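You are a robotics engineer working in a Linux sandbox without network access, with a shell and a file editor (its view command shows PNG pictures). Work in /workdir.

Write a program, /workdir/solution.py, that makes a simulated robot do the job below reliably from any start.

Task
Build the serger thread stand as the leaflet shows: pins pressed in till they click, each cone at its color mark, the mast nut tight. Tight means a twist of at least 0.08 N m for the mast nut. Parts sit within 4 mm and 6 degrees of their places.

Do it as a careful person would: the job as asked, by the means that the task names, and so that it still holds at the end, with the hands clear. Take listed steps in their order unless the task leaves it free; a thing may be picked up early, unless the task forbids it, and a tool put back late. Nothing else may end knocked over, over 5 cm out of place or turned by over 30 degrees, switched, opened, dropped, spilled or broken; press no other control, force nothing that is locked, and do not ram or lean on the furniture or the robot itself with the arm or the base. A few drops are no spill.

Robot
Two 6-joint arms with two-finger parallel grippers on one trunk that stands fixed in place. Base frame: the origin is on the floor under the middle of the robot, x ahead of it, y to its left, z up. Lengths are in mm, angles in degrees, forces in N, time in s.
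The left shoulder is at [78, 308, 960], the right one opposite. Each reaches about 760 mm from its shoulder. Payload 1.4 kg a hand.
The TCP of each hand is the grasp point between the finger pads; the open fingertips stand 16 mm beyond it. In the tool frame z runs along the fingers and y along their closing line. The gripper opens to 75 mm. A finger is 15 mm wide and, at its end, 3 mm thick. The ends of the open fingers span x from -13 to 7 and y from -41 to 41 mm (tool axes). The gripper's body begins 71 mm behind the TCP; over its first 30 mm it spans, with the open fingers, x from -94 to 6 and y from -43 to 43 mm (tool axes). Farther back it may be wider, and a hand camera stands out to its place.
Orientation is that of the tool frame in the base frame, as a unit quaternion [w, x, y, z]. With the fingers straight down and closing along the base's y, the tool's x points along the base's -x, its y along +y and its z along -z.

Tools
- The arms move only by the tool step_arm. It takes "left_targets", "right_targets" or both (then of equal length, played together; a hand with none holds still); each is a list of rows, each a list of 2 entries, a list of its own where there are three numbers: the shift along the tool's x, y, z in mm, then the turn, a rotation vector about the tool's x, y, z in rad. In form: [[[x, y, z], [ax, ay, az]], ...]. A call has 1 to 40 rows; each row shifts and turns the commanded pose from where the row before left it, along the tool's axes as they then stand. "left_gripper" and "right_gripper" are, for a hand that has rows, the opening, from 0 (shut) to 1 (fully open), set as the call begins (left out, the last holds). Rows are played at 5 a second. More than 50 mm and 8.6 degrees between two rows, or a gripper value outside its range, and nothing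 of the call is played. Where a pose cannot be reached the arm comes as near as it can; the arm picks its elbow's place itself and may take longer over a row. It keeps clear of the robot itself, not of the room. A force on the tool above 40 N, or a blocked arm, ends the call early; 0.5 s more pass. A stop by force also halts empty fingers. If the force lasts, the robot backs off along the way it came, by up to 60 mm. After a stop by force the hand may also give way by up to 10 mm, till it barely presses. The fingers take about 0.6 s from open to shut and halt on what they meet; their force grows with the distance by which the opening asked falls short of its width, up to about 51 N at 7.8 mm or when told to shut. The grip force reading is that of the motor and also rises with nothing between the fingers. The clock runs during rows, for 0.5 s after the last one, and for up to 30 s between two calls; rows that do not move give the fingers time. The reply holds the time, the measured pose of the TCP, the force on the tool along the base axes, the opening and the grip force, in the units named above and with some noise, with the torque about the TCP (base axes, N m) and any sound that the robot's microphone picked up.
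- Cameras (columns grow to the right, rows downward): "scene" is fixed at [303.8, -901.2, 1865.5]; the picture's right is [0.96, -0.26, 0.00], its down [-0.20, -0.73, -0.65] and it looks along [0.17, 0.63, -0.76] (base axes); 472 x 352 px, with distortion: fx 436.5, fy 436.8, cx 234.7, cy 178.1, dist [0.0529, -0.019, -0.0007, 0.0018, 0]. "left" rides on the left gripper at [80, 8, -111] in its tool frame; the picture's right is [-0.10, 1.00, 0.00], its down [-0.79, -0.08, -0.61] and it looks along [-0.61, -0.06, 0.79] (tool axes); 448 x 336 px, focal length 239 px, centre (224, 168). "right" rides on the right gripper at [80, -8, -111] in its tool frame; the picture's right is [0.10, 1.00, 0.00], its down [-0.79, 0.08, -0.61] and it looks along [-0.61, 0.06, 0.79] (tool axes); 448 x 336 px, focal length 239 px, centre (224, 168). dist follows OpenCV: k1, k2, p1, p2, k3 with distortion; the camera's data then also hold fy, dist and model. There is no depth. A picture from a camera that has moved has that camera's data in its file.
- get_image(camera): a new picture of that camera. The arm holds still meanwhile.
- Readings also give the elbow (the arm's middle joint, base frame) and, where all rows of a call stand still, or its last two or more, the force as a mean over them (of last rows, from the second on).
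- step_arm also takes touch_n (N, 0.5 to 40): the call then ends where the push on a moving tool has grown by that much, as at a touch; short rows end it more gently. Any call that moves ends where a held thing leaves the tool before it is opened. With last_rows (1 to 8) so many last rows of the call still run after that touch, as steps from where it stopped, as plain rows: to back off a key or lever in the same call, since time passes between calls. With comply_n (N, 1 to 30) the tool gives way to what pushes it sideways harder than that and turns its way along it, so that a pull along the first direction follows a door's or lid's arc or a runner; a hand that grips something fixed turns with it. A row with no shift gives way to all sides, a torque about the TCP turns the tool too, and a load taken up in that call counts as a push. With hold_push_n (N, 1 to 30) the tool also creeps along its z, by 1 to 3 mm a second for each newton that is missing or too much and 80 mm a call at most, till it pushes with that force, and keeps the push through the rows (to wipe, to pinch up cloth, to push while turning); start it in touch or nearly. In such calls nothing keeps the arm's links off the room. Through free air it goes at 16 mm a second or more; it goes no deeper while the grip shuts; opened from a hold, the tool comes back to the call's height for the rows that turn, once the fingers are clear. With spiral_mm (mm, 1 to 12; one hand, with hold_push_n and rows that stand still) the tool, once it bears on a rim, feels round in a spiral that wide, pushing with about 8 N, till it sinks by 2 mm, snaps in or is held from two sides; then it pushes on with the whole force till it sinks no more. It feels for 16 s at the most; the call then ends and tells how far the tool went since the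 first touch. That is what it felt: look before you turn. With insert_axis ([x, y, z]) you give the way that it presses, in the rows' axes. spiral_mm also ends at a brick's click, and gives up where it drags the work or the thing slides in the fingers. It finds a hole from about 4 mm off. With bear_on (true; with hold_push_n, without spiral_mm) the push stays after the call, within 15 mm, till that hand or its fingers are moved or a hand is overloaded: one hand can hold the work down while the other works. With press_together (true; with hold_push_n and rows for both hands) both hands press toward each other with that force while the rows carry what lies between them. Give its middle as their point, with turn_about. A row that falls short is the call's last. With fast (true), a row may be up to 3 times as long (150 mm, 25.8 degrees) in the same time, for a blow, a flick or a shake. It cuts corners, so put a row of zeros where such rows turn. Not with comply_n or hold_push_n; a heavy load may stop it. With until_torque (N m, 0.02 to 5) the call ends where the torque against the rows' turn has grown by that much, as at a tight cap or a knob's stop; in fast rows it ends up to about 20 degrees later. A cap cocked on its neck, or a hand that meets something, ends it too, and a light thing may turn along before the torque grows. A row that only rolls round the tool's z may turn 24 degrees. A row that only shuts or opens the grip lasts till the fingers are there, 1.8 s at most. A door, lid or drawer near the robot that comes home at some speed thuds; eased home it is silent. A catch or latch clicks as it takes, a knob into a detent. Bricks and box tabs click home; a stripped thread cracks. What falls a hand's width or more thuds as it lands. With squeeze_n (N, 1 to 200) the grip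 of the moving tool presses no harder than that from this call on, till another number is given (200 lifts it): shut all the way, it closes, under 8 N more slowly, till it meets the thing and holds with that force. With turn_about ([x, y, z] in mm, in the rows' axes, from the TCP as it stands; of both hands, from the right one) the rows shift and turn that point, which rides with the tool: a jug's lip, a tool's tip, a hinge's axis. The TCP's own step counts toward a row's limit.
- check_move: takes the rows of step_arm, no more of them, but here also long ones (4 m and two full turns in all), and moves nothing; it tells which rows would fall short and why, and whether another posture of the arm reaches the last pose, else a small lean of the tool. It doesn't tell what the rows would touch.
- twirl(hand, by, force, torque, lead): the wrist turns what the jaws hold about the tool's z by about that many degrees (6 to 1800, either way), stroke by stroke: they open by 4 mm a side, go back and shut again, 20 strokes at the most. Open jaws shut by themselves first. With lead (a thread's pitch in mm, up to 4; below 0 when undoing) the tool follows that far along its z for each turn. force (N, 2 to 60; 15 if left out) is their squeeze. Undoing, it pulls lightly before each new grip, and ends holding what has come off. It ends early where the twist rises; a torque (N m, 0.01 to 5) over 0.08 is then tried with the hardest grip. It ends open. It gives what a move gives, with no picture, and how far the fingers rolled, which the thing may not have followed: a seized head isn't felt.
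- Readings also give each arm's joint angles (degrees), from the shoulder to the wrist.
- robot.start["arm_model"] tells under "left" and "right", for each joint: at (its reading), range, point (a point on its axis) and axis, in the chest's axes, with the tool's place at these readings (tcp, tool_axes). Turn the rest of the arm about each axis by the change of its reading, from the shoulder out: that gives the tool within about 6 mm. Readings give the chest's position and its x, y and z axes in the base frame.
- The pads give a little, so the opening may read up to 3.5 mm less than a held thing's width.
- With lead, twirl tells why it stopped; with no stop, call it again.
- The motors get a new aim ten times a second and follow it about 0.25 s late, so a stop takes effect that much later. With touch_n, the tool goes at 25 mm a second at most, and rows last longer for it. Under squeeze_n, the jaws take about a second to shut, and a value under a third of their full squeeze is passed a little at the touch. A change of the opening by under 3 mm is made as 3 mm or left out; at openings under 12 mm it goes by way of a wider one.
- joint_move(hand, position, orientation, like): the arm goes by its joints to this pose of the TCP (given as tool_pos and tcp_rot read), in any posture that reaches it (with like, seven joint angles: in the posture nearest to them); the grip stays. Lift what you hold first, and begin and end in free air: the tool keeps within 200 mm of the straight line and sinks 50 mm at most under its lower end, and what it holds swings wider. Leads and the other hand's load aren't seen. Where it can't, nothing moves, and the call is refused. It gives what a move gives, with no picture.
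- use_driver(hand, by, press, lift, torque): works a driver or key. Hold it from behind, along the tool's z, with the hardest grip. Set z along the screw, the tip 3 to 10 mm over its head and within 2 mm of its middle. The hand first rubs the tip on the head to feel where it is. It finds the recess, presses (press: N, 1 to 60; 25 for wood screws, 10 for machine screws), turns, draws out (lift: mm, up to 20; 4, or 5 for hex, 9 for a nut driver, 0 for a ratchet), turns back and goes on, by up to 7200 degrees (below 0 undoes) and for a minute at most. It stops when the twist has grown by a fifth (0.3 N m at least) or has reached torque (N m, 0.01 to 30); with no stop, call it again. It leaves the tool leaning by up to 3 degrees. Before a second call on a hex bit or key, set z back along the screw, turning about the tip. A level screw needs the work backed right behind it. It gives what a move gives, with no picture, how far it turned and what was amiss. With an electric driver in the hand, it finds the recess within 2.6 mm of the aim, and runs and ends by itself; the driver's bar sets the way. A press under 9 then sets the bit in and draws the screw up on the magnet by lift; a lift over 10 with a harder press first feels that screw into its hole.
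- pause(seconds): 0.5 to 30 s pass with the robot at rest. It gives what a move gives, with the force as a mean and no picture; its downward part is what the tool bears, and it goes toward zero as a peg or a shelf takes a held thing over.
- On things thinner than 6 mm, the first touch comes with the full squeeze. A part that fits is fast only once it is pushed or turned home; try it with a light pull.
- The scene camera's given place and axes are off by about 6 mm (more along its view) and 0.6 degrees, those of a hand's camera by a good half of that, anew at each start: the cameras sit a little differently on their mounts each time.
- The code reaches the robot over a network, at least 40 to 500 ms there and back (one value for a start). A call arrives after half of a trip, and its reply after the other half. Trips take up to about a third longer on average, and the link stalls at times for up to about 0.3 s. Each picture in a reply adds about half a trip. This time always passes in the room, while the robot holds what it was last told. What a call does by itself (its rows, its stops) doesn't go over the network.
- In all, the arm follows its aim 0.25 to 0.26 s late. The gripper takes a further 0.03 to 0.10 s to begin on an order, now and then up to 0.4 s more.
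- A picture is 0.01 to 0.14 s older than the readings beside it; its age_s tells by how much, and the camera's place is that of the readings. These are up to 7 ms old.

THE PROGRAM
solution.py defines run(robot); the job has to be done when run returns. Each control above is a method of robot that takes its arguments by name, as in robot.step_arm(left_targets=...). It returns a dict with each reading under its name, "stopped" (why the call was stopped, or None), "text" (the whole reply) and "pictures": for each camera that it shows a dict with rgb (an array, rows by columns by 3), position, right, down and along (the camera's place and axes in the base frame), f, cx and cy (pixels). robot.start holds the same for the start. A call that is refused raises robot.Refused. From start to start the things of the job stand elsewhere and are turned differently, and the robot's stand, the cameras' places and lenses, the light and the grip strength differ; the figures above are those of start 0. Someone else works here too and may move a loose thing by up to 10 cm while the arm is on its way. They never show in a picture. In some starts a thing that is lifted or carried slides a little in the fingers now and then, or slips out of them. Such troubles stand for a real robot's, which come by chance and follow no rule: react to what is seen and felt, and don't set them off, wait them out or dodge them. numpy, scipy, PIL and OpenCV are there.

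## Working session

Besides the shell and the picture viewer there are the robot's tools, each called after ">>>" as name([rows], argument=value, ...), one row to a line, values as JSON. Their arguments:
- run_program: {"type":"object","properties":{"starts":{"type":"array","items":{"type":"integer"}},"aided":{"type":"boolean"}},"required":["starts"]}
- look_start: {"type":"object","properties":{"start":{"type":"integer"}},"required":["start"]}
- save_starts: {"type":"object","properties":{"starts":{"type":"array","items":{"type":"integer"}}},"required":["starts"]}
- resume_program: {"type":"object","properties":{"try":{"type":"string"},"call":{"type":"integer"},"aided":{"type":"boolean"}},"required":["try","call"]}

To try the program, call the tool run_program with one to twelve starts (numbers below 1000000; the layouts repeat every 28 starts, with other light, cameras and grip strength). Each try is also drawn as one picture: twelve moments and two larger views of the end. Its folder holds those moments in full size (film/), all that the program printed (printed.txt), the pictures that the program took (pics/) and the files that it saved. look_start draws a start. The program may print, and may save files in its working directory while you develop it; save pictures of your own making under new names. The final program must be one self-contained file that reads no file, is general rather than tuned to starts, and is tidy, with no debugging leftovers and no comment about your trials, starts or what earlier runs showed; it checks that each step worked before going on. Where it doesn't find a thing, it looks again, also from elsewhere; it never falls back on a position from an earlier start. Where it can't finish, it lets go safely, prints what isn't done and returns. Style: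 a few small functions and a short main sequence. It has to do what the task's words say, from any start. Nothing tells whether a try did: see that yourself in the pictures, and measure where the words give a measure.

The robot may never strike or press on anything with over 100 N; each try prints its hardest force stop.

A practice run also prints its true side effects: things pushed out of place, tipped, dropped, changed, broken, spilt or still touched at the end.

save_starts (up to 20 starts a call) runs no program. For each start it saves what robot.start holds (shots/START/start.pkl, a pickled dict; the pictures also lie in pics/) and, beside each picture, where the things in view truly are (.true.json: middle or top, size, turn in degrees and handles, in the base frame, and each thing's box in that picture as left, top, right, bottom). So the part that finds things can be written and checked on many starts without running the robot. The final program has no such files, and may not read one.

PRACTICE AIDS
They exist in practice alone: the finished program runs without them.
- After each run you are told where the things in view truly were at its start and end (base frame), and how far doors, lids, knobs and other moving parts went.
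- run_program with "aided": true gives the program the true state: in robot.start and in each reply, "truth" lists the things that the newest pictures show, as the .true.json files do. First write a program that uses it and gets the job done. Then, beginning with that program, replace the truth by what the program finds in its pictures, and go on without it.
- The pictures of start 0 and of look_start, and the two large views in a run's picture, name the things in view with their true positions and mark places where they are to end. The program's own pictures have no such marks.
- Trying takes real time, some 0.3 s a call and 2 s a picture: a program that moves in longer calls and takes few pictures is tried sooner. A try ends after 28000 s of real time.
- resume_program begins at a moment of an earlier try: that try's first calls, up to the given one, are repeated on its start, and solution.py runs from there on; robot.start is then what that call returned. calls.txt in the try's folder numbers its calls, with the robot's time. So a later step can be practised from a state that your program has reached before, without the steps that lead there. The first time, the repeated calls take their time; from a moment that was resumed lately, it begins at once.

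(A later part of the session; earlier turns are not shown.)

>>> run_program(starts=[118,127,132,136,128,113,116,122], aided=true)

```text
start 118: the program ran to its end; ended at 1808 s after 990 calls; force stops 0; side effects: none; picture: runs/032_start118/film.png
truly, at the start (base frame, mm): cone holder middle [532.0, -153.0, 768.0], turned 175.0 degrees; serger cone middle [793.0, 357.0, 763.0], turned -106.0 degrees; cone holder middle [470.0, -298.0, 768.0], turned 121.0 degrees; serger cone middle [547.0, 441.0, 803.0], turned -127.0 degrees; cone holder middle [642.0, -162.0, 768.0], turned -58.0 degrees; serger cone middle [605.0, 311.0, 803.0], turned 120.0 degrees; cone holder middle [651.0, -257.0, 768.0], turned 12.0 degrees; serger cone middle [506.0, 337.0, 803.0], turned 127.0 degrees; steel mast middle [450.0, -160.0, 806.0], turned -90.0 degrees; mast extension middle [450.0, -220.0, 807.0], turned -90.0 degrees; thread guide bar middle [461.0, 60.0, 757.0], turned 91.0 degrees; spool pin middle [445.0, 445.0, 799.0], turned -90.0 degrees; spool pin middle [445.0, 399.0, 799.0], turned -90.0 degrees; spool pin middle [445.0, 353.0, 799.0], turned -90.0 degrees; spool pin middle [445.0, 307.0, 799.0], turned -90.0 degrees; mast nut middle [374.0, -249.0, 759.0], turned -99.0 degrees
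truly, at the end (base frame, mm): serger cone middle [560.0, 219.0, 829.0], turned -59.0 degrees; cone holder middle [560.0, 24.0, 790.0], turned 148.0 degrees; serger cone middle [559.0, 137.0, 829.0], turned -160.0 degrees; cone holder middle [559.0, -58.0, 790.0], turned -68.0 degrees; serger cone middle [560.0, 23.0, 829.0], turned 72.0 degrees; cone holder middle [559.0, 136.0, 790.0], turned 13.0 degrees; serger cone middle [559.0, -57.0, 829.0], turned 78.0 degrees; steel mast middle [560.0, 80.0, 828.0], turned 0.0 degrees; mast extension middle [560.0, 80.0, 919.0], turned 1.0 degrees; thread guide bar middle [560.0, 80.0, 959.0], turned 89.0 degrees; mast nut middle [560.0, 80.0, 973.0], turned 148.0 degrees

start 127: the program ran to its end; ended at 1203 s after 660 calls; force stops 0; side effects: stand cone0 is still touched; picture: runs/032_start127/film.png
truly, at the start (base frame, mm): cone holder middle [530.0, -175.0, 768.0], turned -90.0 degrees; serger cone middle [787.0, 413.0, 763.0], turned 78.0 degrees; cone holder middle [523.0, -299.0, 768.0], turned -86.0 degrees; serger cone middle [501.0, 426.0, 803.0], turned -73.0 degrees; cone holder middle [604.0, -166.0, 768.0], turned 90.0 degrees; serger cone middle [615.0, 333.0, 803.0], turned -90.0 degrees; cone holder middle [681.0, -262.0, 768.0], turned 128.0 degrees; serger cone middle [525.0, 333.0, 803.0], turned -90.0 degrees; steel mast middle [450.0, -160.0, 806.0], turned -90.0 degrees; mast extension middle [450.0, -220.0, 807.0], turned -90.0 degrees; thread guide bar middle [413.0, 126.0, 757.0], turned -62.0 degrees; spool pin middle [445.0, 445.0, 799.0], turned -90.0 degrees; spool pin middle [445.0, 399.0, 799.0], turned -90.0 degrees; spool pin middle [445.0, 353.0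, 799.0], turned -90.0 degrees; spool pin middle [445.0, 307.0, 799.0], turned -90.0 degrees; mast nut middle [386.0, -308.0, 759.0], turned 5.0 degrees
truly, at the end (base frame, mm): cone holder middle [560.0, 217.0, 790.0], turned -80.0 degrees; serger cone middle [256.0, 486.0, 951.0], turned -86.0 degrees; cone holder middle [560.0, 24.0, 790.0], turned -66.0 degrees; serger cone middle [560.0, 135.0, 829.0], turned -109.0 degrees; cone holder middle [560.0, -59.0, 790.0], turned 56.0 degrees; serger cone middle [561.0, 24.0, 829.0], turned -138.0 degrees; cone holder middle [560.0, 136.0, 790.0], turned 156.0 degrees; serger cone middle [561.0, -59.0, 829.0], turned -105.0 degrees; steel mast middle [450.0, -160.0, 806.0], turned -90.0 degrees; mast extension middle [450.0, -220.0, 807.0], turned -90.0 degrees; thread guide bar middle [413.0, 126.0, 757.0], turned -62.0 degrees; spool pin middle [560.0, 218.0, 807.0], turned -121.0 degrees; mast nut middle [386.0, -308.0, 759.0], turned 5.0 degrees

start 132: the program ran to its end; ended at 2328 s after 1236 calls; force stops 0; side effects: none; picture: runs/032_start132/film.png
truly, at the start (base frame, mm): cone holder middle [530.0, -275.0, 768.0], turned -90.0 degrees; serger cone middle [656.0, 291.0, 803.0], turned 21.0 degrees; cone holder middle [375.0, -318.0, 768.0], turned -164.0 degrees; serger cone middle [525.0, 325.0, 803.0], turned -90.0 degrees; cone holder middle [620.0, -275.0, 768.0], turned -90.0 degrees; serger cone middle [659.0, 208.0, 803.0], turned 156.0 degrees; cone holder middle [655.0, -171.0, 768.0], turned 91.0 degrees; serger cone middle [564.0, 251.0, 803.0], turned 94.0 degrees; steel mast middle [450.0, -260.0, 806.0], turned -90.0 degrees; mast extension middle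 [450.0, -320.0, 807.0], turned -90.0 degrees; thread guide bar middle [445.0, -20.0, 757.0], turned -89.0 degrees; spool pin middle [445.0, 345.0, 799.0], turned -90.0 degrees; spool pin middle [445.0, 299.0, 799.0], turned -90.0 degrees; spool pin middle [445.0, 253.0, 799.0], turned -90.0 degrees; spool pin middle [445.0, 207.0, 799.0], turned -90.0 degrees; mast nut middle [422.0, -449.0, 754.0], turned -5.0 degrees
truly, at the end (base frame, mm): serger cone middle [561.0, 118.0, 829.0], turned 0.0 degrees; cone holder middle [560.0, -76.0, 790.0], turned -136.0 degrees; serger cone middle [561.0, 38.0, 829.0], turned -123.0 degrees; cone holder middle [560.0, 36.0, 790.0], turned -87.0 degrees; serger cone middle [562.0, -76.0, 829.0], turned 116.0 degrees; cone holder middle [560.0, -158.0, 790.0], turned 100.0 degrees; serger cone middle [561.0, -158.0, 829.0], turned 79.0 degrees; steel mast middle [560.0, -20.0, 828.0], turned -88.0 degrees; mast extension middle [560.0, -20.0, 919.0], turned -85.0 degrees; thread guide bar middle [560.0, -20.0, 959.0], turned -89.0 degrees; mast nut middle [560.0, -20.0, 973.0], turned -18.0 degrees

start 136: the program ran to its end; ended at 1870 s after 1028 calls; force stops 0; side effects: none; picture: runs/032_start136/film.png
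truly, at the start (base frame, mm): cone holder middle [530.0, -225.0, 768.0], turned -90.0 degrees; serger cone middle [718.0, 368.0, 792.0], turned 63.0 degrees; cone holder middle [489.0, -330.0, 768.0], turned 16.0 degrees; serger cone middle [525.0, 375.0, 803.0], turned -90.0 degrees; cone holder middle [618.0, -198.0, 768.0], turned -78.0 degrees; serger cone middle [596.0, 283.0, 803.0], turned -89.0 degrees; cone holder middle [676.0, -307.0, 768.0], turned 45.0 degrees; serger cone middle [525.0, 283.0, 803.0], turned -90.0 degrees; steel mast middle [450.0, -210.0, 806.0], turned -90.0 degrees; mast extension middle [450.0, -270.0, 807.0], turned -90.0 degrees; thread guide bar middle [407.0, -30.0, 757.0], turned -64.0 degrees; spool pin middle [445.0, 395.0, 799.0], turned -90.0 degrees; spool pin middle [445.0, 349.0, 799.0], turned -90.0 degrees; spool pin middle [445.0, 303.0, 799.0], turned -90.0 degrees; mast nut middle [422.0, -427.0, 748.0], turned 74.0 degrees; thread stand project board middle [515.0, 30.0, 754.0], turned -90.0 degrees
truly, at the end (base frame, mm): cone holder middle [560.0, 168.0, 790.0], turned -131.0 degrees; serger cone middle [559.0, 167.0, 829.0], turned 49.0 degrees; serger cone middle [559.0, 87.0, 829.0], turned -134.0 degrees; cone holder middle [560.0, -108.0, 790.0], turned -107.0 degrees; serger cone middle [561.0, -26.0, 829.0], turned -114.0 degrees; cone holder middle [560.0, -26.0, 790.0], turned 75.0 degrees; serger cone middle [560.0, -109.0, 829.0], turned -107.0 degrees; steel mast middle [560.0, 30.0, 828.0], turned -90.0 degrees; mast extension middle [560.0, 30.0, 919.0], turned -88.0 degrees; thread guide bar middle [560.0, 30.0, 959.0], turned -92.0 degrees; mast nut middle [560.0, 30.0, 973.0], turned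 24.0 degrees

start 128: the program ran to its end; ended at 1898 s after 1096 calls; force stops 0; side effects: none; picture: runs/032_start128/film.png
truly, at the start (base frame, mm): cone holder middle [580.0, -325.0, 768.0], turned -90.0 degrees; serger cone middle [739.0, 256.0, 803.0], turned 104.0 degrees; cone holder middle [404.0, -403.0, 768.0], turned 35.0 degrees; serger cone middle [575.0, 275.0, 803.0], turned -90.0 degrees; cone holder middle [670.0, -325.0, 768.0], turned -90.0 degrees; serger cone middle [656.0, 221.0, 803.0], turned 95.0 degrees; cone holder middle [710.0, -413.0, 768.0], turned 98.0 degrees; serger cone middle [575.0, 183.0, 803.0], turned -90.0 degrees; steel mast middle [500.0, -310.0, 806.0], turned -90.0 degrees; mast extension middle [500.0, -370.0, 807.0], turned -90.0 degrees; thread guide bar middle [495.0, -70.0, 757.0], turned -89.0 degrees; spool pin middle [495.0, 295.0, 799.0], turned -90.0 degrees; spool pin middle [495.0, 249.0, 799.0], turned -90.0 degrees; spool pin middle [495.0, 203.0, 799.0], turned -90.0 degrees; spool pin middle [495.0, 157.0, 799.0], turned -90.0 degrees; mast nut middle [452.0, -503.0, 753.0], turned -4.0 degrees
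truly, at the end (base frame, mm): cone holder middle [610.0, 68.0, 790.0], turned 10.0 degrees; serger cone middle [611.0, 69.0, 829.0], turned 79.0 degrees; cone holder middle [610.0, -126.0, 790.0], turned 77.0 degrees; serger cone middle [610.0, -14.0, 829.0], turned -121.0 degrees; cone holder middle [610.0, -14.0, 790.0], turned -87.0 degrees; serger cone middle [611.0, -126.0, 829.0], turned 114.0 degrees; cone holder middle [610.0, -208.0, 790.0], turned 95.0 degrees; serger cone middle [609.0, -209.0, 829.0], turned -122.0 degrees; steel mast middle [610.0, -70.0, 828.0], turned -90.0 degrees; mast extension middle [610.0, -70.0, 919.0], turned -88.0 degrees; thread guide bar middle [611.0, -70.0, 959.0], turned -91.0 degrees; mast nut middle [610.0, -70.0, 973.0], turned -68.0 degrees

start 113: the program ran to its end; ended at 1690 s after 966 calls; force stops 0; side effects: none; picture: runs/032_start113/film.png
truly, at the start (base frame, mm): cone holder middle [530.0, -275.0, 768.0], turned -90.0 degrees; serger cone middle [656.0, 323.0, 803.0], turned -86.0 degrees; cone holder middle [388.0, -344.0, 768.0], turned -162.0 degrees; serger cone middle [528.0, 342.0, 803.0], turned -177.0 degrees; cone holder middle [620.0, -275.0, 768.0], turned -90.0 degrees; serger cone middle [615.0, 233.0, 803.0], turned -90.0 degrees; cone holder middle [711.0, -370.0, 763.0], turned 132.0 degrees; serger cone middle [523.0, 263.0, 803.0], turned 23.0 degrees; steel mast middle [450.0, -260.0, 806.0], turned -90.0 degrees; mast extension middle [450.0, -320.0, 807.0], turned -90.0 degrees; thread guide bar middle [415.0, -36.0, 757.0], turned -94.0 degrees; spool pin middle [445.0, 345.0, 799.0], turned -90.0 degrees; spool pin middle [445.0, 299.0,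 799.0], turned -90.0 degrees; spool pin middle [445.0, 253.0, 799.0], turned -90.0 degrees; spool pin middle [445.0, 207.0, 799.0], turned -90.0 degrees; mast nut middle [532.0, -415.0, 759.0], turned 32.0 degrees
truly, at the end (base frame, mm): cone holder middle [559.0, -158.0, 790.0], turned -116.0 degrees; serger cone middle [560.0, 118.0, 829.0], turned -97.0 degrees; cone holder middle [560.0, -76.0, 790.0], turned -108.0 degrees; serger cone middle [559.0, 37.0, 829.0], turned 150.0 degrees; cone holder middle [559.0, 36.0, 790.0], turned -102.0 degrees; serger cone middle [560.0, -77.0, 829.0], turned -135.0 degrees; serger cone middle [559.0, -157.0, 829.0], turned -5.0 degrees; steel mast middle [560.0, -20.0, 828.0], turned -91.0 degrees; mast extension middle [560.0, -20.0, 919.0], turned -89.0 degrees; thread guide bar middle [560.0, -20.0, 959.0], turned 90.0 degrees; mast nut middle [560.0, -20.0, 973.0], turned -60.0 degrees

start 116: the program ran to its end; ended at 1789 s after 1030 calls; force stops 0; side effects: none; picture: runs/032_start116/film.png
truly, at the start (base frame, mm): cone holder middle [347.0, -144.0, 768.0], turned 6.0 degrees; serger cone middle [682.0, 264.0, 763.0], turned 93.0 degrees; cone holder middle [430.0, -367.0, 768.0], turned -90.0 degrees; serger cone middle [462.0, 347.0, 803.0], turned -114.0 degrees; cone holder middle [520.0, -275.0, 768.0], turned -90.0 degrees; serger cone middle [486.0, 246.0, 803.0], turned 27.0 degrees; cone holder middle [559.0, -373.0, 768.0], turned -48.0 degrees; serger cone middle [397.0, 226.0, 803.0], turned 11.0 degrees; steel mast middle [350.0, -260.0, 806.0], turned -90.0 degrees; mast extension middle [350.0, -320.0, 807.0], turned -90.0 degrees; thread guide bar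 middle [265.0, -191.0, 757.0], turned 98.0 degrees; spool pin middle [345.0, 345.0, 799.0], turned -90.0 degrees; spool pin middle [345.0, 299.0, 799.0], turned -90.0 degrees; spool pin middle [345.0, 253.0, 799.0], turned -90.0 degrees; spool pin middle [345.0, 207.0, 799.0], turned -90.0 degrees; mast nut middle [349.0, -420.0, 759.0], turned -5.0 degrees
truly, at the end (base frame, mm): cone holder middle [460.0, -76.0, 790.0], turned 11.0 degrees; serger cone middle [460.0, 117.0, 829.0], turned 32.0 degrees; cone holder middle [460.0, 118.0, 790.0], turned -39.0 degrees; serger cone middle [459.0, 36.0, 829.0], turned 180.0 degrees; cone holder middle [460.0, -158.0, 790.0], turned -75.0 degrees; serger cone middle [460.0, -75.0, 829.0], turned -14.0 degrees; cone holder middle [460.0, 36.0, 790.0], turned 0.0 degrees; serger cone middle [461.0, -158.0, 829.0], turned -17.0 degrees; steel mast middle [460.0, -20.0, 828.0], turned -89.0 degrees; mast extension middle [460.0, -20.0, 919.0], turned -88.0 degrees; thread guide bar middle [460.0, -20.0, 959.0], turned -92.0 degrees; mast nut middle [460.0, -20.0, 973.0], turned -67.0 degrees

start 122: the program ran to its end; ended at 1846 s after 926 calls; force stops 0; side effects: none; picture: runs/032_start122/film.png
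truly, at the start (base frame, mm): cone holder middle [412.0, -317.0, 768.0], turned 100.0 degrees; serger cone middle [515.0, 325.0, 803.0], turned -90.0 degrees; cone holder middle [422.0, -421.0, 768.0], turned -152.0 degrees; serger cone middle [438.0, 344.0, 803.0], turned 155.0 degrees; cone holder middle [506.0, -279.0, 768.0], turned -104.0 degrees; serger cone middle [682.0, 250.0, 763.0], turned 75.0 degrees; cone holder middle [543.0, -378.0, 768.0], turned 39.0 degrees; serger cone middle [469.0, 243.0, 803.0], turned 163.0 degrees; steel mast middle [350.0, -260.0, 806.0], turned -90.0 degrees; mast extension middle [350.0, -320.0, 807.0], turned -90.0 degrees; thread guide bar middle [308.0, 26.0, 757.0], turned -121.0 degrees; spool pin middle [345.0, 345.0, 799.0], turned -90.0 degrees; spool pin middle [345.0, 299.0, 799.0], turned -90.0 degrees; spool pin middle [345.0, 253.0, 799.0], turned -90.0 degrees; spool pin middle [345.0, 207.0, 799.0], turned -90.0 degrees; mast nut middle [292.0, -418.0, 759.0], turned 10.0 degrees
truly, at the end (base frame, mm): cone holder middle [460.0, -158.0, 790.0], turned 124.0 degrees; serger cone middle [460.0, 118.0, 829.0], turned -122.0 degrees; cone holder middle [459.0, -76.0, 790.0], turned -97.0 degrees; serger cone middle [459.0, 36.0, 829.0], turned 120.0 degrees; serger cone middle [460.0, -77.0, 829.0], turned -159.0 degrees; serger cone middle [461.0, -158.0, 829.0], turned 125.0 degrees; steel mast middle [460.0, -20.0, 828.0], turned -90.0 degrees; mast extension middle [460.0, -20.0, 919.0], turned -87.0 degrees; thread guide bar middle [460.0, -20.0, 959.0], turned -91.0 degrees; mast nut middle [460.0, -20.0, 973.0], turned -25.0 degrees
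```

```bash
cd /workdir && python brief.py 032_start127 cone | cut -c1-400; for d in runs/032_*; do echo $d $(grep -c Trouble $d/printed.txt) $(grep -E "Trouble|Gave|built" $d/printed.txt | cut -c1-90 | tr '\n' ';'); done
```

```text
== runs/032_start127
 cone 0.94 l w46: o92 2@63 2@39 2@18 2@1 5@2
 cone 0.97 l w46: o100 2@61 2@41 2@22 2@1 5@-0
 cone 0.90 l w46: o108 2@61 2@39 2@20 2@1 5@1
 cone 0.35 l> w46: o115
   [o117] Trouble: no free way for the right arm
   [o117] Trouble: no place to put the cone downx7
   [o117] Gave up: too many tries at one step. Not in place or not tight: mast, extension, cone, bar, nut.
runs/032_start113 1 Trouble: the holder has moved;The stand is built.;
runs/032_start116 2 Trouble: the nut has moved;Trouble: the cone has moved;The stand is built.;
runs/032_start118 0 The stand is built.;
runs/032_start122 1 Trouble: the right arm was stopped: stopped in row 5 (right hand): the held thing left the;The stand is built.;
runs/032_start127 8 Trouble: no free way for the right arm;Trouble: no place to put the cone down;Trouble: no place to put the cone down;Trouble: no place to put the cone down;Trouble: no place to put the cone down;Trouble: no place to put the cone down;Trouble: no place to put the cone down;Trouble: no place to put the cone down;Gave up: too many tries at one step. Not in place or not tight: mast, extension, cone, bar;
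runs/032_start128 1 Trouble: the holder has moved;The stand is built.;
runs/032_start132 2 Trouble: the pin does not go home;Trouble: the pin does not go home;The stand is built.;
runs/032_start136 1 Trouble: the cone has moved;The stand is built.;
```

View /workdir/runs/032_start127/film.png

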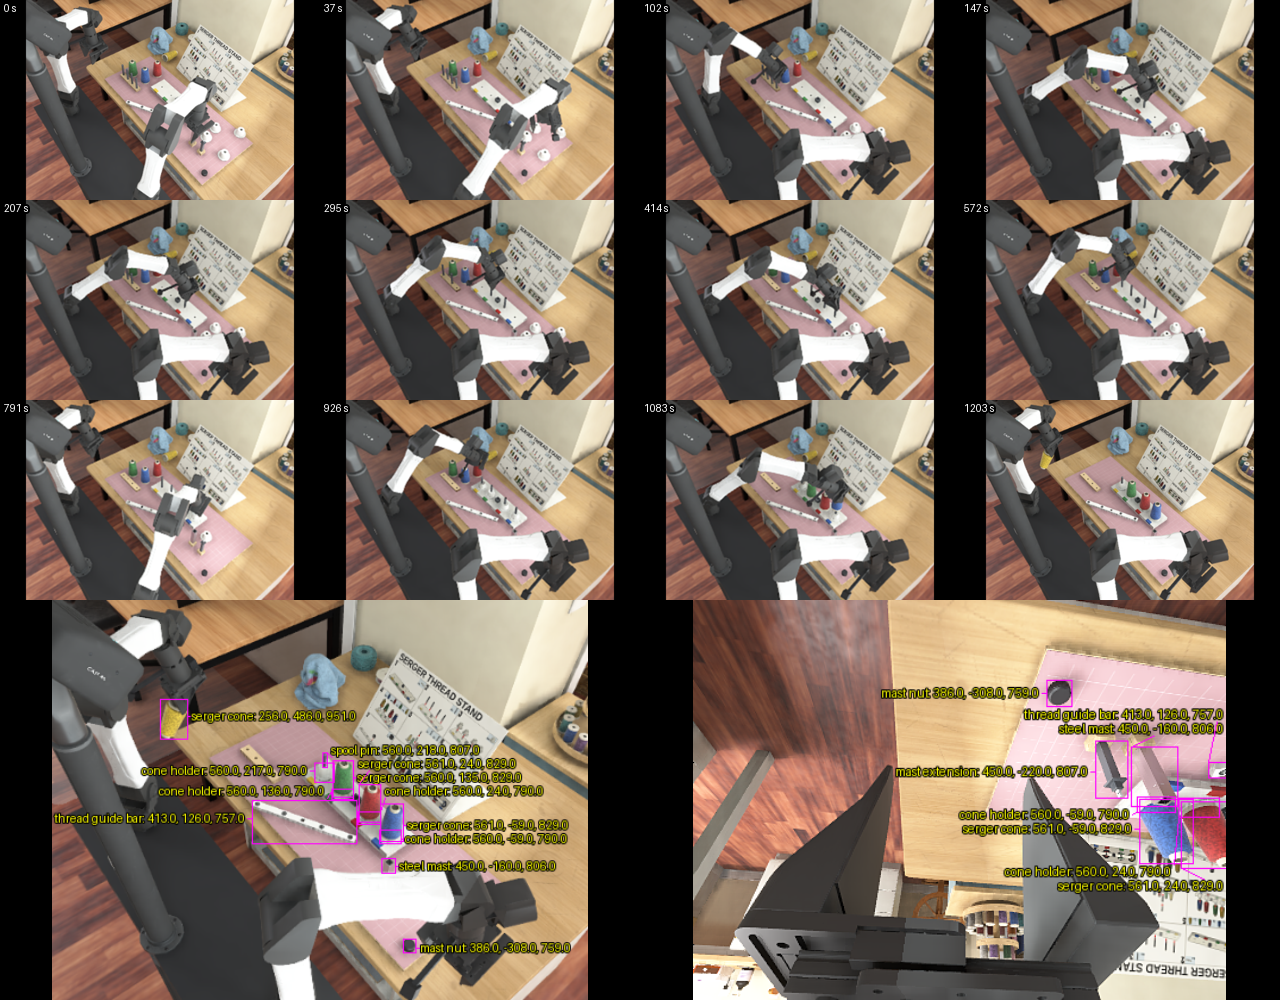

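```bash
cd /workdir && grep -n "fetch cone" runs/032_start127/printed.txt; tail -n 32 runs/032_start127/printed.txt | cut -c1-330; ls runs/032_start127/*.pkl; cat lib.py mont.py dry.py; python brief.py 032_start132 pin | cut -c1-700
```

```text
260: fetch cone [100. 253.  -0.] score 0.94 left at [ 0.  0. 72.] dir [ 0.65  0.17 -0.74] w 46 ->  
279: fetch cone [-15. 346.  -0.] score 0.97 left at [ 0.  0. 72.] dir [ 0.48  0.13 -0.87] w 46 ->  
298: fetch cone [  9. 254.  -0.] score 0.90 left at [ 0.  0. 72.] dir [ 0.74  0.   -0.67] w 46 ->  
317: fetch cone [220. 330.  16.] score 0.35 left at [-23.  -4.   2.] dir [0.   0.74 0.67] w 11 -> right at [ 0.  0. 72.] dir [-0.  0. -1.] w 46 [-216.   23.  309.]
  look 108 #601 left tool [ 0.07  1.08 -0.07 -0.14  0.01 -0.13] mat 0.78 base 0.74 | cone m0.67 s245 e0.6 [ 0.17 -0.05  0.02 -0.11 -0.18  0.15]
   seized cone width 46.0 of 46 miss [ 0.75 -0.1   0.18 -0.21  0.11  0.17]
  look 109 #604 left tool [ 0.38 -0.13  0.17  0.02  0.06  0.08] mat 0.69 base 0.86 | cone m0.65 s236 e0.7 [-0.63  0.19  0.08  0.15  1.14  0.27]
  look 110 #607 left tool [ 1.18 -2.   -0.19  0.21  0.13  0.12] mat 1.00 | pin m1.00 s8 e0.4 [ 0.07 -0.03 -0.    0.07  0.19  0.  ] | cone m0.66 s236 e1.2 [ 0.11  0.05  0.13  0.03 -0.19  0.  ]
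    hover [-0. -0.] [-0.37  3.05 77.79  0.28  0.19  0.07] calls 3 trim [-0.3   0.17 -1.75  0.57  0.57 -0.05]
  look 111 #612 left tool [ 0.35 -1.62 -0.41  0.17  0.01  0.09] mat 0.95 | pin m1.00 s8 e0.4 [ 0.02 -0.01  0.    0.01  0.05  0.  ] | cone m0.64 s236 e1.3 [ 0.13 -0.03 -0.01 -0.03 -0.17  0.07]
    hover [-0. -0.] [-0.    2.21 79.93  0.   -0.11  0.23] calls 3 trim [-0.22  0.46 -2.61  0.97  0.51  0.  ]
    push #616 to 74.0 with 0: [ 0.21  2.3  72.3  -0.02  0.14  0.24] F [-10.3   8.3  -1.4] open 46.0
    push #617 to 64.0 with 2: [-1.    1.56 60.57  0.3   0.39  0.08] F [ 6.  -4.6 -1.3] open 46.0
    push #618 to 42.6 with 2: [-0.38  0.23 39.28  0.13  0.51 -0.1 ] F [ 1.  -0.1 -1.2] open 46.0
    push #619 to 21.3 with 2: [ 1.91 -1.75 19.85 -0.17  0.06 -0.14] F [ 8.2 -7.4 -1.2] open 46.0
    push #620 to 1.9 with 2: [ 0.9  -0.61  1.04  0.06  0.24 -0.15] F [ 1.4 -1.6  0.4] open 46.0
    push #621 to 0.0 with 5: [ 1.47  0.01  0.75 -0.01  0.08  0.02] F [ 2.4 -1.5  0.5] open 46.0
  look 112 #624 left tool [ 0.96  1.72  0.39 -0.25  0.16  0.05] mat 0.69 base 0.90 socket 0.91 | cone m0.69 s278 e0.3 [ 0.3  -0.19 -0.11 -0.42  1.05  0.03] | low holder* m0.09 s11 e0.4
CHECKPOINT 624 step 12 t 1112.4
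 fetch cone [220. 330.  16.] score 0.35 left at [-23.  -4.   2.] dir [0.   0.74 0.67] w 11 -> right at [ 0.  0. 72.] dir [-0.  0. -1.] w 46 [-216.   23.  309.]
  look 113 #629 left tool [-0.2  -1.74  0.66  0.16 -0.1  -0.14] mat 0.82 | cone m0.59 s265 e1.1 [ 0.15 -0.    0.13 -0.02 -0.23  0.02]
  look 114 #634 left tool [-0.08 -0.11  0.08  0.01 -0.02 -0.  ]  | cone m0.63 s250 e1.2 [ 0.01 -0.   -0.02  0.31 -0.06  0.04]
  look 115 #639 left tool [ 0.15  0.34 -0.18 -0.03  0.03  0.03]  | cone m0.64 s255 e1.0 [-0.06  0.02 -0.01 -0.3   0.02  0.02]
   seized cone width 8.6 of 11 miss [ 0.65 -3.77 -0.47  0.52  0.37 -0.58]
  look 116 #642 left tool [-0.2  -0.22  0.07  0.02 -0.04  0.01] mat 0.91 | cone m0.40 s227 e3.5 [-2.4   4.95  0.19  3.86  3.89  0.47]
  look 117 #646 left tool [-1.36  0.1  -0.03  0.   -0.32  0.01] mat 0.78 racks 0.67 base 0.89 socket 0.73 | cone m0.52 s246 e12.1 [-0.4   5.2  -1.14 -7.17  3.71 -0.28] | low holder* m0.39 s35 e0.6 | low holder* m0.41 s36 e0.4
Trouble: no free way for the right arm
Trouble: no place to put the cone down
Trouble: no place to put the cone down
Trouble: no place to put the cone down
Trouble: no place to put the cone down
Trouble: no place to put the cone down
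Trouble: no place to put the cone down
Trouble: no place to put the cone down
Gave up: too many tries at one step. Not in place or not tight: mast, extension, cone, bar, nut.
                                                                                                                                                                                                                                                                                                                                          
runs/032_start127/ck0039.pkl
runs/032_start127/ck0119.pkl
runs/032_start127/ck0160.pkl
runs/032_start127/ck0272.pkl
runs/032_start127/ck0312.pkl
runs/032_start127/ck0349.pkl
runs/032_start127/ck0391.pkl
runs/032_start127/ck0432.pkl
runs/032_start127/ck0504.pkl
runs/032_start127/ck0547.pkl
runs/032_start127/ck0587.pkl
runs/032_start127/ck0624.pkl
import sys,time,json
exec(''.join(open('/workdir/src/'+f).read() for f in ('a_geo.py','b_shapes.py','c_map.py','d_arm.py','e_plan.py','f_do.py','g_find.py','h_main.py','x_dbg.py')))
import tools as tl
def ck(folder,n):
    class U(pickle.Unpickler):
        def persistent_load(self, k): return None if k == 'robot' else globals()[k[6:]]
    return U(open('/workdir/runs/%s/ck%04d.pkl' % (folder, n), 'rb')).load()[0]
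def setpic(arm,folder,n,opening=None):
    fn=sorted([f for f in glob.glob('/workdir/runs/%s/pics/*.json'%folder) if '/000_' not in f and 'true' not in f],key=lambda f:int(f.split('/')[-1].split('_')[0]))[n]; assert arm.name in fn
    c=json.load(open(fn))
    C=shift(*c['position']); C[:3,:3]=Rotation.from_matrix(np.c_[c['right'],c['down'],c['along']]).as_matrix()
    along, right = unit(np.array([-80, -8. * arm.side, 104])), unit(np.array([-8. * arm.side, 80, 0]))
    mount = shift(80, 8 * arm.side, -111); mount[:3, :3] = np.c_[right, np.cross(along, right), along]
    T=C@inv(mount); x,y,z,w=Rotation.from_matrix(T[:3,:3]).as_quat(); n_=arm.name
    arm.read({n_+'_tcp_rot':[w,x,y,z],n_+'_tool_pos':T[:3,3],n_+'_contact_force':[0,0,0],n_+'_joint angles':0,n_+'_wrist_torque':0,n_+'_opening':opening or arm.opening})
    return Shot(np.array(Image.open(fn[:-4]+'png'))[...,:3])
import sys,glob
from tools import *
d=sys.argv[1]; ids=[int(a) for a in sys.argv[3:]]; cols=int(sys.argv[2])
ims=[np.array(Image.open(glob.glob(f'runs/{d}*/o{i:03d}.jpg')[0])) for i in ids]
g=grid(ims,cols)
if g.shape[1]>1900: g=cv2.resize(g,None,fx=1900/g.shape[1],fy=1900/g.shape[1],interpolation=cv2.INTER_AREA)
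save(g,'a')
import lib, types
from lib import *
class Fake:
    class Refused(Exception): pass
    def __init__(s,start):
        s.start=start; s.r=dict(start); s.r.update(stopped=None,text='snap'); s.rows=0
    def put(s,n,T):
        x,y,z,w=Rotation.from_matrix(T[:3,:3]).as_quat(); s.r[n+'_tool_pos']=T[:3,3].tolist(); s.r[n+'_tcp_rot']=[w,x,y,z]
    def joint_move(s,**k): return s.r
    def pause(s,**k): return s.r
    def check_move(s,**k): return {'text':''}
    def step_arm(s,**k):
        for a in s.w.arms:
            if a.name+'_targets' in k:
                T=a.reading; s.rows+=len(k[a.name+'_targets'])
                for r in k[a.name+'_targets']: T=T@twist(np.r_[r[0],r[1]])
                s.put(a.name,T)
                if a.name+'_gripper' in k: s.r[a.name+'_opening']=k[a.name+'_gripper']*75 or a.span-1
        return s.r
def mk(s):
    r=Fake(tl.load(s)); o=tl.origin(s); w,_=map_world(r); r.w=w; w.trunk.local=shift(*-o)
    for a in w.arms: a.error*=0; a.nudge(0)
    w.parts+=[Body(w,'pin',shift(*xy,2),spread(0,0)) for xy in RACK]+[Body(w,k,shift(*xy),spread(0,0)) for k,xy in BLOCKS.items()]
    cols=iter(np.random.default_rng(s).permutation(THREADS))
    for t in sorted(tl.truth(s),key=lambda t:t['name']=='mast nut'):
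        k=NAMES.get(t['name'])
        if k in (None,'pin','extension','mast'): continue
        h=Shape(SHAPES[k]).high[2]; c=t['centre']-o
        T=shift(*c)@turn('z',t['yaw']+90 if k=='bar' else 0)
        if k=='cone' and t['tilt']>5: T=T@turn('z',t['yaw']%180-90)
        if t['tilt']>5: T=T@(turn('y',t['tilt']) if c[0]>170 else turn('x',t['tilt']))
        w.parts.append(Body(w,k,T@shift(z=-h/2),spread(0,0)))
        if k=='cone': w.parts[-1].colour=str(next(cols))
    return w
lib.LAG=LAG*0; lib.GIVE=GIVE
lib.look=lambda arm,*l: types.SimpleNamespace(pose=arm.camera.pose)
lib.watch=lambda *a:None
def engage(m):
    m.arm.travel(m.tool(m.fit.rim+25)); m.arm.line(m.tool(m.fit.rim+4))
    if m.part.kind in('bar','nut'):
        OUT.append('v%d'%(view(m.arm.other,m.mouth(),0,45,250,m.mouth()[2]+20) is not None)); m.arm.other.park()
Mating.engage=engage; Mating.lower=lambda m:m.arm.line(m.tool(0))
def search(p,*h):
    OUT.append('c%d%d'%(len(circle(p,300,150)),len(circle(p,150,35)))); p.known=True
lib.search=search
def tighten(nut,bar):
    seat=shift(*nut.pose[:3,3]); (arm,g,_),a=plan_strokes(nut,seat); arm.other.park(); arm.travel(seat@shift(z=12)@g@shift(z=-45)); OUT.append('t%d/%.1f'%(a,g[2,2]))
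lib.tighten=tighten
wrap_f=lib.fetch
def fetch(p,how):
    OUT.append('%s%.0f%s'%(p.kind[0],how.score*100,'>' if how.second else '')); return wrap_f(p,how)
lib.fetch=fetch
_pd=lib.put_down
def put_down(a,r): OUT.append('R'); return _pd(a,r)
lib.put_down=put_down
_fr=Arm.free; NF=[0]
def free(a,*r): NF[0]+=1; NF[1:]=[r[-1]]; return _fr(a,*r)
Arm.free=free
_tv=Arm.travel
def travel(a,T):
    NF[0]=0
    try: return _tv(a,T)
    finally:
        if NF[1]<26: OUT.append('!%d/%d'%(NF[0],NF[1]))
Arm.travel=travel
if __name__=='__main__':
  for s in map(int,sys.argv[1:]):
    OUT=[]; w=mk(s); t0=time.time(); lib.print=lambda *a:OUT.append('[%s]'%' '.join(map(str,a)))
    try: build(w,THREADS); withdraw(w)
    except Trouble as t: OUT.append('FAIL %s'%t)
    print(s,len(w.parts),'%.0fs'%(time.time()-t0),' '.join(OUT),flush=True)
== runs/032_start132
 pin 0.84 l w11: o18
   [o19] afresh True 7@11 7@10x2 7@9 10@10 15@10 20@9 25@17 30@12 34@13 34@10x2
   [o22] Trouble: the pin does not go home 7@9 10@2 15@1 SNAP 20@-2
 pin 0.96 l w11: o29 7@7 10@6 15@9 20@6 25@6 30@7 34@7 34@6 34@4
   [o32] Trouble: the pin does not go home
   [o32] afresh True 7@11x3 7@13 7@12x2 7@16 7@12x2 7@11 7@12 7@14 7@12x2 7@10 7@12x7 7@6 10@4 SNAP 15@0
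 pin 0.83 r w11: o48 7@7 10@6 SNAP 15@2
 pin 0.98 l w11: o56 7@11x7 7@12 7@11 7@14x2 7@9 10@7 15@6 SNAP 20@3
   [o64] colour cone 0.70 e0.7
```

```bash
cd /workdir && python mont.py 032_start127 2 114 115 116 117; sed -n 1,400p runs/032_start132/printed.txt | grep -n "" | sed -n 34,130p | cut -c1-260
```

```text
34:  look 15 #57 left tool [ 2.59 -2.14  0.13  0.56  0.05  0.4 ] mat 0.77 base 0.81 socket 0.82 | pin m0.44 s38 e0.5 [ 0.   -0.12 -0.12  0.26 -0.02 -0.  ] | low pin m0.17 s42 e0.8 | low pin m0.26 s34 e0.3 | low pin m0.45 s32 e0.5
35:  look 16 #60 left tool [ 5.18  3.13 -2.39 -0.21  0.21 -0.12] mat 0.74 racks 0.90 base 0.91 socket 0.48 | pin m0.85 s74 e0.3 [ 0.07 -0.41  0.01 -0.18  0.06 -0.  ]
36:  look 17 #65 left tool [-0.29  0.57  1.63 -0.04  0.06  0.1 ] mat 0.81 racks 0.91 base 0.92 socket 0.92 | pin m0.92 s72 e0.4 [-0.13 -0.03 -0.17  0.06  0.04  0.01] | low pin m0.34 s70 e0.7 | low pin m0.45 s66 e0.6
37:  look 18 #70 left tool [-0.19  1.23  0.46 -0.13  0.12 -0.06] mat 0.81 racks 0.75 base 0.91 | pin m0.89 s73 e0.4 [ 0.04 -0.07 -0.23  0.1   0.16 -0.01] | low pin m0.28 s65 e0.7
38:   seized pin width 11.1 of 11.4 miss [-2.11 -0.04  0.02 -0.07 -0.41 -0.03]
39:  look 19 #76 left tool [ 0.93  0.92  0.41 -0.12  0.15 -0.01] mat 0.25 racks 0.88 base 0.97 | pin m0.71 s67 e0.8 [ 1.65  0.21 -0.   -0.33 -0.87  0.  ] | low pin m0.29 s68 e0.6 | low pin m0.43 s58 e0.6
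40:   afresh True
41:  look 20 #79 left tool [19.73  9.38  5.55 -1.83  1.14  1.45] mat 0.87 base 0.69 socket 0.29 | pin m0.76 s66 e6.6 [-0.08 -0.09  0.02  0.05  0.22  0.01]
42:    hover [ 0. -0.] [-0.76  2.17 10.54  0.33  0.09  0.12] calls 3 trim [ 0.1  -0.8   0.63 -0.26 -0.04  0.15]
43:  look 21 #84 left tool [-0.73 -0.14  0.76  0.12  0.03  0.12] mat 0.90 base 0.76 socket 0.23 | pin m0.85 s59 e5.7 [-1.04 -0.01 -0.1   0.1   0.58  0.02]
44:    hover [ 0. -0.] [ 1.59  0.45 16.71 -0.11 -0.14  0.14] calls 3 trim [-0.13 -0.55  0.39  0.03  0.1  -0.31]
45:    push #88 to 10.0 with 0: [ 0.67  0.6  10.15 -0.1  -0.06  0.17] F [ 0.4 -1.6 -0.2] open 11.1
46:    push #89 to 5.5 with 7: [-0.46 -0.39 10.84 -0.17 -0.44  0.24] F [-2.7  4.6 -1.7] open 11.1
47:    hover [-0.14  0.26] [-0.37  1.38 15.92  0.   -0.17  0.16] calls 3 trim [-0.   -0.16 -0.61  0.59 -0.03 -0.14]
48:    push #93 to 10.0 with 0: [ 0.42  2.38  9.54  0.14 -0.17  0.08] F [ 1.7 -2.3  2. ] open 11.1
49:    push #94 to 5.5 with 7: [ 1.19 -0.42 10.34  0.13 -0.2   0.1 ] F [-4.4  4.9 -0.4] open 11.1
50:    hover [0.95 0.31] [ 1.33  0.44 16.58  0.25  0.08 -0.12] calls 1 trim [-0.02 -0.39 -0.07  0.22 -0.   -0.26]
51:    push #96 to 10.0 with 0: [1.86 1.14 9.49 0.25 0.07 0.13] F [ 1.9 -2.7  1.5] open 11.1
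52:    push #97 to 5.5 with 7: [ 2.29  0.92  9.59 -0.16 -0.56  0.36] F [-5.1  6.8  0. ] open 11.1
53:    hover [-0.12 -0.34] [-0.67 -0.31 16.19 -0.13  0.11 -0.  ] calls 2 trim [ 0.01 -0.25 -0.01  0.08  0.   -0.03]
54:  look 22 #100 left tool [-0.22  0.71  1.2  -0.08  0.02  0.13] mat 0.98 base 0.73 socket 0.28 | pin m0.79 s65 e4.7 [ 1.3  -0.04  0.09  0.02 -1.15  0.  ]
55:    hover [-0.12 -0.34] [-0.48 -1.58 20.41 -0.45 -0.19  0.09] calls 3 trim [ 0.02 -0.27  0.32 -0.35  0.18  0.16]
56:    push #104 to 10.0 with 0: [ 1.33  1.42  9.5   0.23 -0.27 -0.07] F [ 0.5 -1.8  1.4] open 11.1
57:    push #105 to 5.5 with 7: [ 1.29 -1.17  9.42 -0.1  -0.5   0.01] F [-4.9  5.8  0.1] open 11.1
58:    push #106 to 5.4 with 10: [ 2.77 -0.14  9.65 -0.01 -0.68  0.32] F [-2.9  4.7 -0.7] open 11.1
59:    push #107 to 5.6 with 15: [ 0.94  0.76  9.66 -0.27 -0.49  0.44] F [ 0.7 -1.8 -0.4] open 11.1
60:    push #108 to 5.7 with 20: [-1.15 -0.49  9.05 -0.52 -0.35  0.18] F [-7.7  8.1  1.1] open 11.1
61:    push #109 to 5.0 with 25: [ 5.04 -6.09 17.15 -1.23 -1.25  0.56] F [-6.5  6.2 -0.8] open 11.1
62:    push #110 to 13.2 with 30: [-1.07  0.66 11.55 -0.24  0.18  0.32] F [-1.4  2.7 -0.3] open 11.1
63:    push #111 to 7.5 with 34: [ 1.07 -0.12 13.43 -0.38 -0.55  0.64] F [-4.2  4.2 -1.2] open 11.1
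64:    push #112 to 9.4 with 34: [ 1.    1.19 10.15 -0.28 -0.05  0.32] F [  8.5 -11.2  -1.3] open 11.1
65:    push #113 to 6.1 with 34: [ 1.26  0.36 10.09  0.04  0.13  0.46] F [-3.6  4.3 -1.1] open 11.1
66:Trouble: the pin does not go home
67:  look 23 #119 left tool [-1.8   1.28 -0.82  0.01 -0.3   0.14] mat 0.98 base 0.33 socket 0.50 | pin m0.66 s67 e3.7 [-0.27  0.18 -0.91  0.08  0.   -0.01]
68:    hover [-0. -0.] [-0.55  0.42 17.34 -0.11 -0.01 -0.04] calls 1 trim [-0.02  0.24 -0.26  0.09  0.05 -0.01]
69:  look 24 #122 left tool [-1.85  0.63 -0.53  0.05 -0.19  0.02] mat 0.96 base 0.63 socket 0.36 | pin m0.73 s66 e2.1 [-1.81  0.2   1.11  0.09  1.15  0.01]
70:    hover [-0. -0.] [-1.55 -0.19 15.71 -0.06  0.25 -0.06] calls 3 trim [ 0.01  0.24 -0.64  0.26  0.03  0.05]
71:    push #126 to 10.0 with 0: [-2.32  0.52  9.02  0.3   0.5  -0.03] F [-2.9  2.4  1.4] open 11.1
72:    push #127 to 5.5 with 7: [-0.37 -3.1   8.93  0.05 -0.18 -0.07] F [-2.   1.9  0. ] open 11.1
73:    push #128 to 4.9 with 10: [ 1.74 -0.17  1.57 -0.73  0.    0.61] F [-4.   3.9 -1.8] open 11.1
74:    push #129 to 0.0 with 15: [ 0.   -2.02  1.18 -0.8  -0.33  0.72] F [-1.2  2.3 -1.8] open 11.1
75:      #130 step_arm: None | heard: snap
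76:    push #130 to 0.0 with 20: [ 0.15 -1.52 -2.46 -1.2   0.37  0.54] F [-6.6  7.  -2. ] open 11.1
77:  look 25 #133 left tool [-4.15  2.94  1.58 -0.5  -0.31 -0.25] mat 0.98 base 0.01 socket 0.26 | pin m0.81 s76 e2.0 [ 0.03  1.11  0.18 -0.82  0.1   0.01]
78:CHECKPOINT 133 step 2 t 265.6
79: fetch pin [-70. 365.   2.] score 0.96 left at [ 0.  0. 74.] dir [ 0.5   0.   -0.87] w 11 ->  
80:  look 26 #139 left tool [ -5.3  -10.33   3.71   1.04  -0.01  -0.2 ] mat 0.94 racks 0.96 base 0.96 socket 0.95 | pin m0.82 s58 e0.6 [-0.    0.27 -0.01 -0.41  0.    0.01]
81:  look 27 #142 left tool [-2.97 -2.74  0.39  0.18 -0.2   0.26] mat 0.71 racks 0.89 base 0.89 | pin m0.83 s76 e0.7 [0.07 0.34 0.06 0.06 0.16 0.01]
82:  look 28 #146 left tool [-0.77 -2.59  0.43  0.16  0.04  0.34] mat 0.59 racks 0.92 base 0.71 | pin m0.84 s82 e0.5 [-0.11 -0.11  0.03  0.07  0.07  0.01]
83:  look 29 #149 left tool [-0.29 -2.3   0.17  0.18  0.12  0.25] mat 0.89 racks 0.92 base 0.93 | pin m0.86 s82 e0.3 [-0.02 -0.1   0.09  0.22  0.03  0.01]
84:   seized pin width 11.1 of 11.4 miss [-0.26  0.87 -0.87  0.29  0.07 -0.19]
85:  look 30 #155 left tool [ 0.04 -0.46  0.52  0.02  0.07  0.17] mat 0.96 racks 0.96 base 0.96 | pin m0.73 s66 e0.3 [ 1.22  0.3   0.73 -0.37 -0.98 -0.  ]
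86:  look 31 #158 left tool [ 0.31 -0.62  0.25  0.09  0.04 -0.08] mat 0.70 base 0.44 socket 0.14 | pin m0.85 s66 e16.0 [ 0.33  0.03 -0.06 -0.05 -0.23  0.01] | low cone m0.21 s22 e0.8 | low holder m0.39 s66 e2.1 | low holder m0.42 s100 e1.7
87:    hover [-0. -0.] [-0.8   0.09 17.04 -0.09 -0.17  0.21] calls 3 trim [-0.04  0.31 -0.65  0.12  0.13  0.1 ]
88:  look 32 #163 left tool [ 0.06 -0.27 -0.04  0.04 -0.01  0.22] mat 0.65 base 0.42 socket 0.24 | pin m0.80 s66 e16.3 [ 0.06  0.01 -0.13  0.    0.07  0.  ] | low holder m0.30 s69 e2.0
89:    hover [-0. -0.] [ 0.83  1.88 17.2   0.08 -0.3   0.08] calls 3 trim [-0.03  0.24 -0.81  0.4   0.12 -0.06]
90:    push #167 to 10.0 with 0: [ 0.22  1.41 10.    0.06 -0.2   0.13] F [ 0.1 -0.1  1.1] open 11.1
91:    push #168 to 5.5 with 7: [-0.62  2.51  7.34  0.32  0.11  0.33] F [-7.1  3.3 -1.5] open 11.1
92:    push #169 to 3.3 with 10: [ 0.54  2.24  6.05  0.11 -0.08  0.24] F [-10.2   3.7  -1.3] open 11.1
93:    push #170 to 2.0 with 15: [ 2.83  1.86  8.7   0.23 -0.42  0.17] F [-7.   3.   0.2] open 11.1
94:    push #171 to 4.7 with 20: [ 1.59  1.08  6.37  0.04 -0.1   0.16] F [-7.9  3.2 -1.2] open 11.1
95:    push #172 to 2.4 with 25: [ 0.77  1.55  6.3   0.03 -0.21  0.26] F [-3.1  2.  -0.1] open 11.1
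96:    push #173 to 2.3 with 30: [0.79 1.79 7.04 0.09 0.06 0.3 ] F [ 8.7 -4.   0.3] open 11.1
97:    push #174 to 3.0 with 34: [ 0.1   0.73  7.1  -0.07 -0.24  0.27] F [-4.1  1.2  0.5] open 11.1
98:    push #175 to 3.1 with 34: [ 0.33  0.94  5.93 -0.17  0.11  0.25] F [-3.7  2.7 -0.9] open 11.1
99:    push #176 to 1.9 with 34: [ 2.03  1.03  4.15 -0.3   0.09  0.19] F [-2.8  1.8 -0.8] open 11.1
100:Trouble: the pin does not go home
101:   afresh True
102:  look 33 #182 left tool [ 7.94 10.59 -8.38  0.49  0.61 -0.14] mat 0.66 base 0.92 socket 0.96 | pin m0.84 s66 e2.5 [ 2.9  -0.01  2.27  0.   -2.21  0.  ] | low cone m0.34 s54 e0.8 | low holder m0.32 s91 e2.0
103:    hover [ 0. -0.] [-0.25  0.83 15.3  -0.15  0.37  0.12] calls 3 trim [-0.08 -0.04 -0.   -0.4   0.15 -0.06]
104:  look 34 #187 left tool [ 1.26 -3.55 -0.83  0.34  0.01  0.29] mat 0.36 base 0.57 socket 0.97 | pin m0.82 s65 e3.4 [ 0.25  0.01  0.04  0.02 -0.21  0.  ] | low holder m0.44 s84 e2.1
105:    hover [ 0. -0.] [ 0.62  1.14 16.82  0.07 -0.22  0.05] calls 3 trim [-0.04  0.5  -0.65 -0.13  0.08 -0.  ]
106:    push #191 to 10.0 with 0: [ 0.85  1.36 10.61  0.22 -0.21  0.14] F [ 1.  -0.5  1.8] open 11.1
107:    push #192 to 5.5 with 7: [ 3.4   1.51 11.37  0.26 -0.7  -0.14] F [ 5.2 -2.5  0.1] open 11.1
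108:    hover [-0.26 -0.38] [ 0.75  0.37 15.66  0.01 -0.28  0.27] calls 3 trim [-0.12  0.06 -0.64  0.27  0.11 -0.08]
109:    push #196 to 10.0 with 0: [ 0.48  0.19 12.1  -0.03 -0.06  0.14] F [ 0.9 -0.2  0.3] open 11.1
110:    push #197 to 5.5 with 7: [-0.14  0.16 10.97  0.14 -0.02 -0.01] F [-3.8  1.5 -0.8] open 11.1
111:    hover [ 0.08 -0.21] [ 0.34 -0.01 14.98 -0.   -0.05  0.06] calls 1 trim [-0.06  0.04 -0.74  0.42  0.1  -0.06]
112:    push #199 to 10.0 with 0: [ 0.38  0.7  11.82 -0.04 -0.05 -0.02] F [ 2.1 -1.5  0.9] open 11.1
113:    push #200 to 5.5 with 7: [ 1.34  1.15 11.41  0.18 -0.37  0.03] F [ 2.7 -0.5  0.3] open 11.1
114:    hover [-0.08 -1.24] [ 0.79  0.23 17.92  0.13 -0.15  0.34] calls 3 trim [ 0.02  0.5  -1.05  0.23  0.06 -0.02]
115:  look 35 #204 left tool [ 0.55 -1.34 -0.37  0.11  0.04  0.04] mat 0.66 base 0.56 socket 0.96 | pin m0.83 s64 e3.3 [-0.38  0.01  0.01  0.01  0.33 -0.01] | low holder m0.29 s67 e2.2
116:  look 36 #207 right tool [-1.56 -1.14  0.92  0.2   0.38 -0.27] mat 0.37 racks 0.62 base 0.88 socket 0.77 | pin m0.70 s47 e0.9 [-3.24  0.08  1.24 -0.07  1.32 -0.01] | low pin* m0.30 s74 e1.6 | low holder m0.40 s18 e1.4
117:    hover [-0.08 -1.24] [-0.63  1.18 15.17  0.19 -0.23  0.23] calls 3 trim [ 0.01  0.33 -1.07  0.41 -0.12 -0.03]
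118:    push #213 to 10.0 with 0: [-0.52  0.37 12.03  0.01  0.06  0.09] F [-0.3  0.7  0.9] open 11.1
119:    push #214 to 5.5 with 7: [ 2.5   0.02 13.11  0.11 -0.55  0.04] F [0.3 0.7 0.1] open 11.1
120:    hover [-0.76  0.15] [-0.8   0.1  15.   -0.16  0.13  0.12] calls 2 trim [ 0.08  0.07 -0.29 -0.03 -0.07  0.01]
121:    push #217 to 10.0 with 0: [-0.78  0.84 11.91 -0.1   0.02 -0.24] F [ 3.7 -2.1  0.9] open 11.1
122:    push #218 to 5.5 with 7: [-0.15  1.18 12.03  0.16 -0.39  0.04] F [-2.   0.5  0.7] open 11.1
123:    hover [ 0.26 -2.5 ] [-1.35 -0.52 13.46 -0.05  0.02  0.19] calls 3 trim [ 0.03  0.18 -0.63  0.1   0.08 -0.05]
124:    push #222 to 10.0 with 0: [ 1.18 -0.1  11.87  0.07 -0.43  0.2 ] F [ 3.3 -1.   1.1] open 11.1
125:    push #223 to 5.5 with 7: [ 2.6   0.02 12.21  0.09 -0.54  0.33] F [-4.6  2.7 -0.9] open 11.1
126:    hover [2.19 3.  ] [ 1.37  2.97 15.23  0.06  0.2  -0.03] calls 3 trim [ 0.07  0.2  -0.53  0.08 -0.12 -0.06]
127:  look 37 #227 left tool [ 0.05  1.11 -0.3  -0.07 -0.05 -0.16] mat 0.67 base 0.71 socket 0.96 | pin m0.81 s67 e1.0 [ 2.05  0.   -0.33  0.01 -1.64 -0.01] | low holder m0.31 s49 e2.3
128:    hover [2.19 3.  ] [ 0.64  3.57 14.33 -0.11  0.19  0.16] calls 3 trim [ 0.05  0.66 -1.26  0.46 -0.07  0.14]
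129:    push #231 to 10.0 with 0: [ 2.69  4.26 12.13  0.11 -0.12  0.06] F [ 1.8 -1.1  1.2] open 11.1
130:    push #232 to 5.5 with 7: [ 7.72  3.87 15.64  0.12 -0.99 -0.11] F [-2.1  1.6  0.2] open 11.1
```

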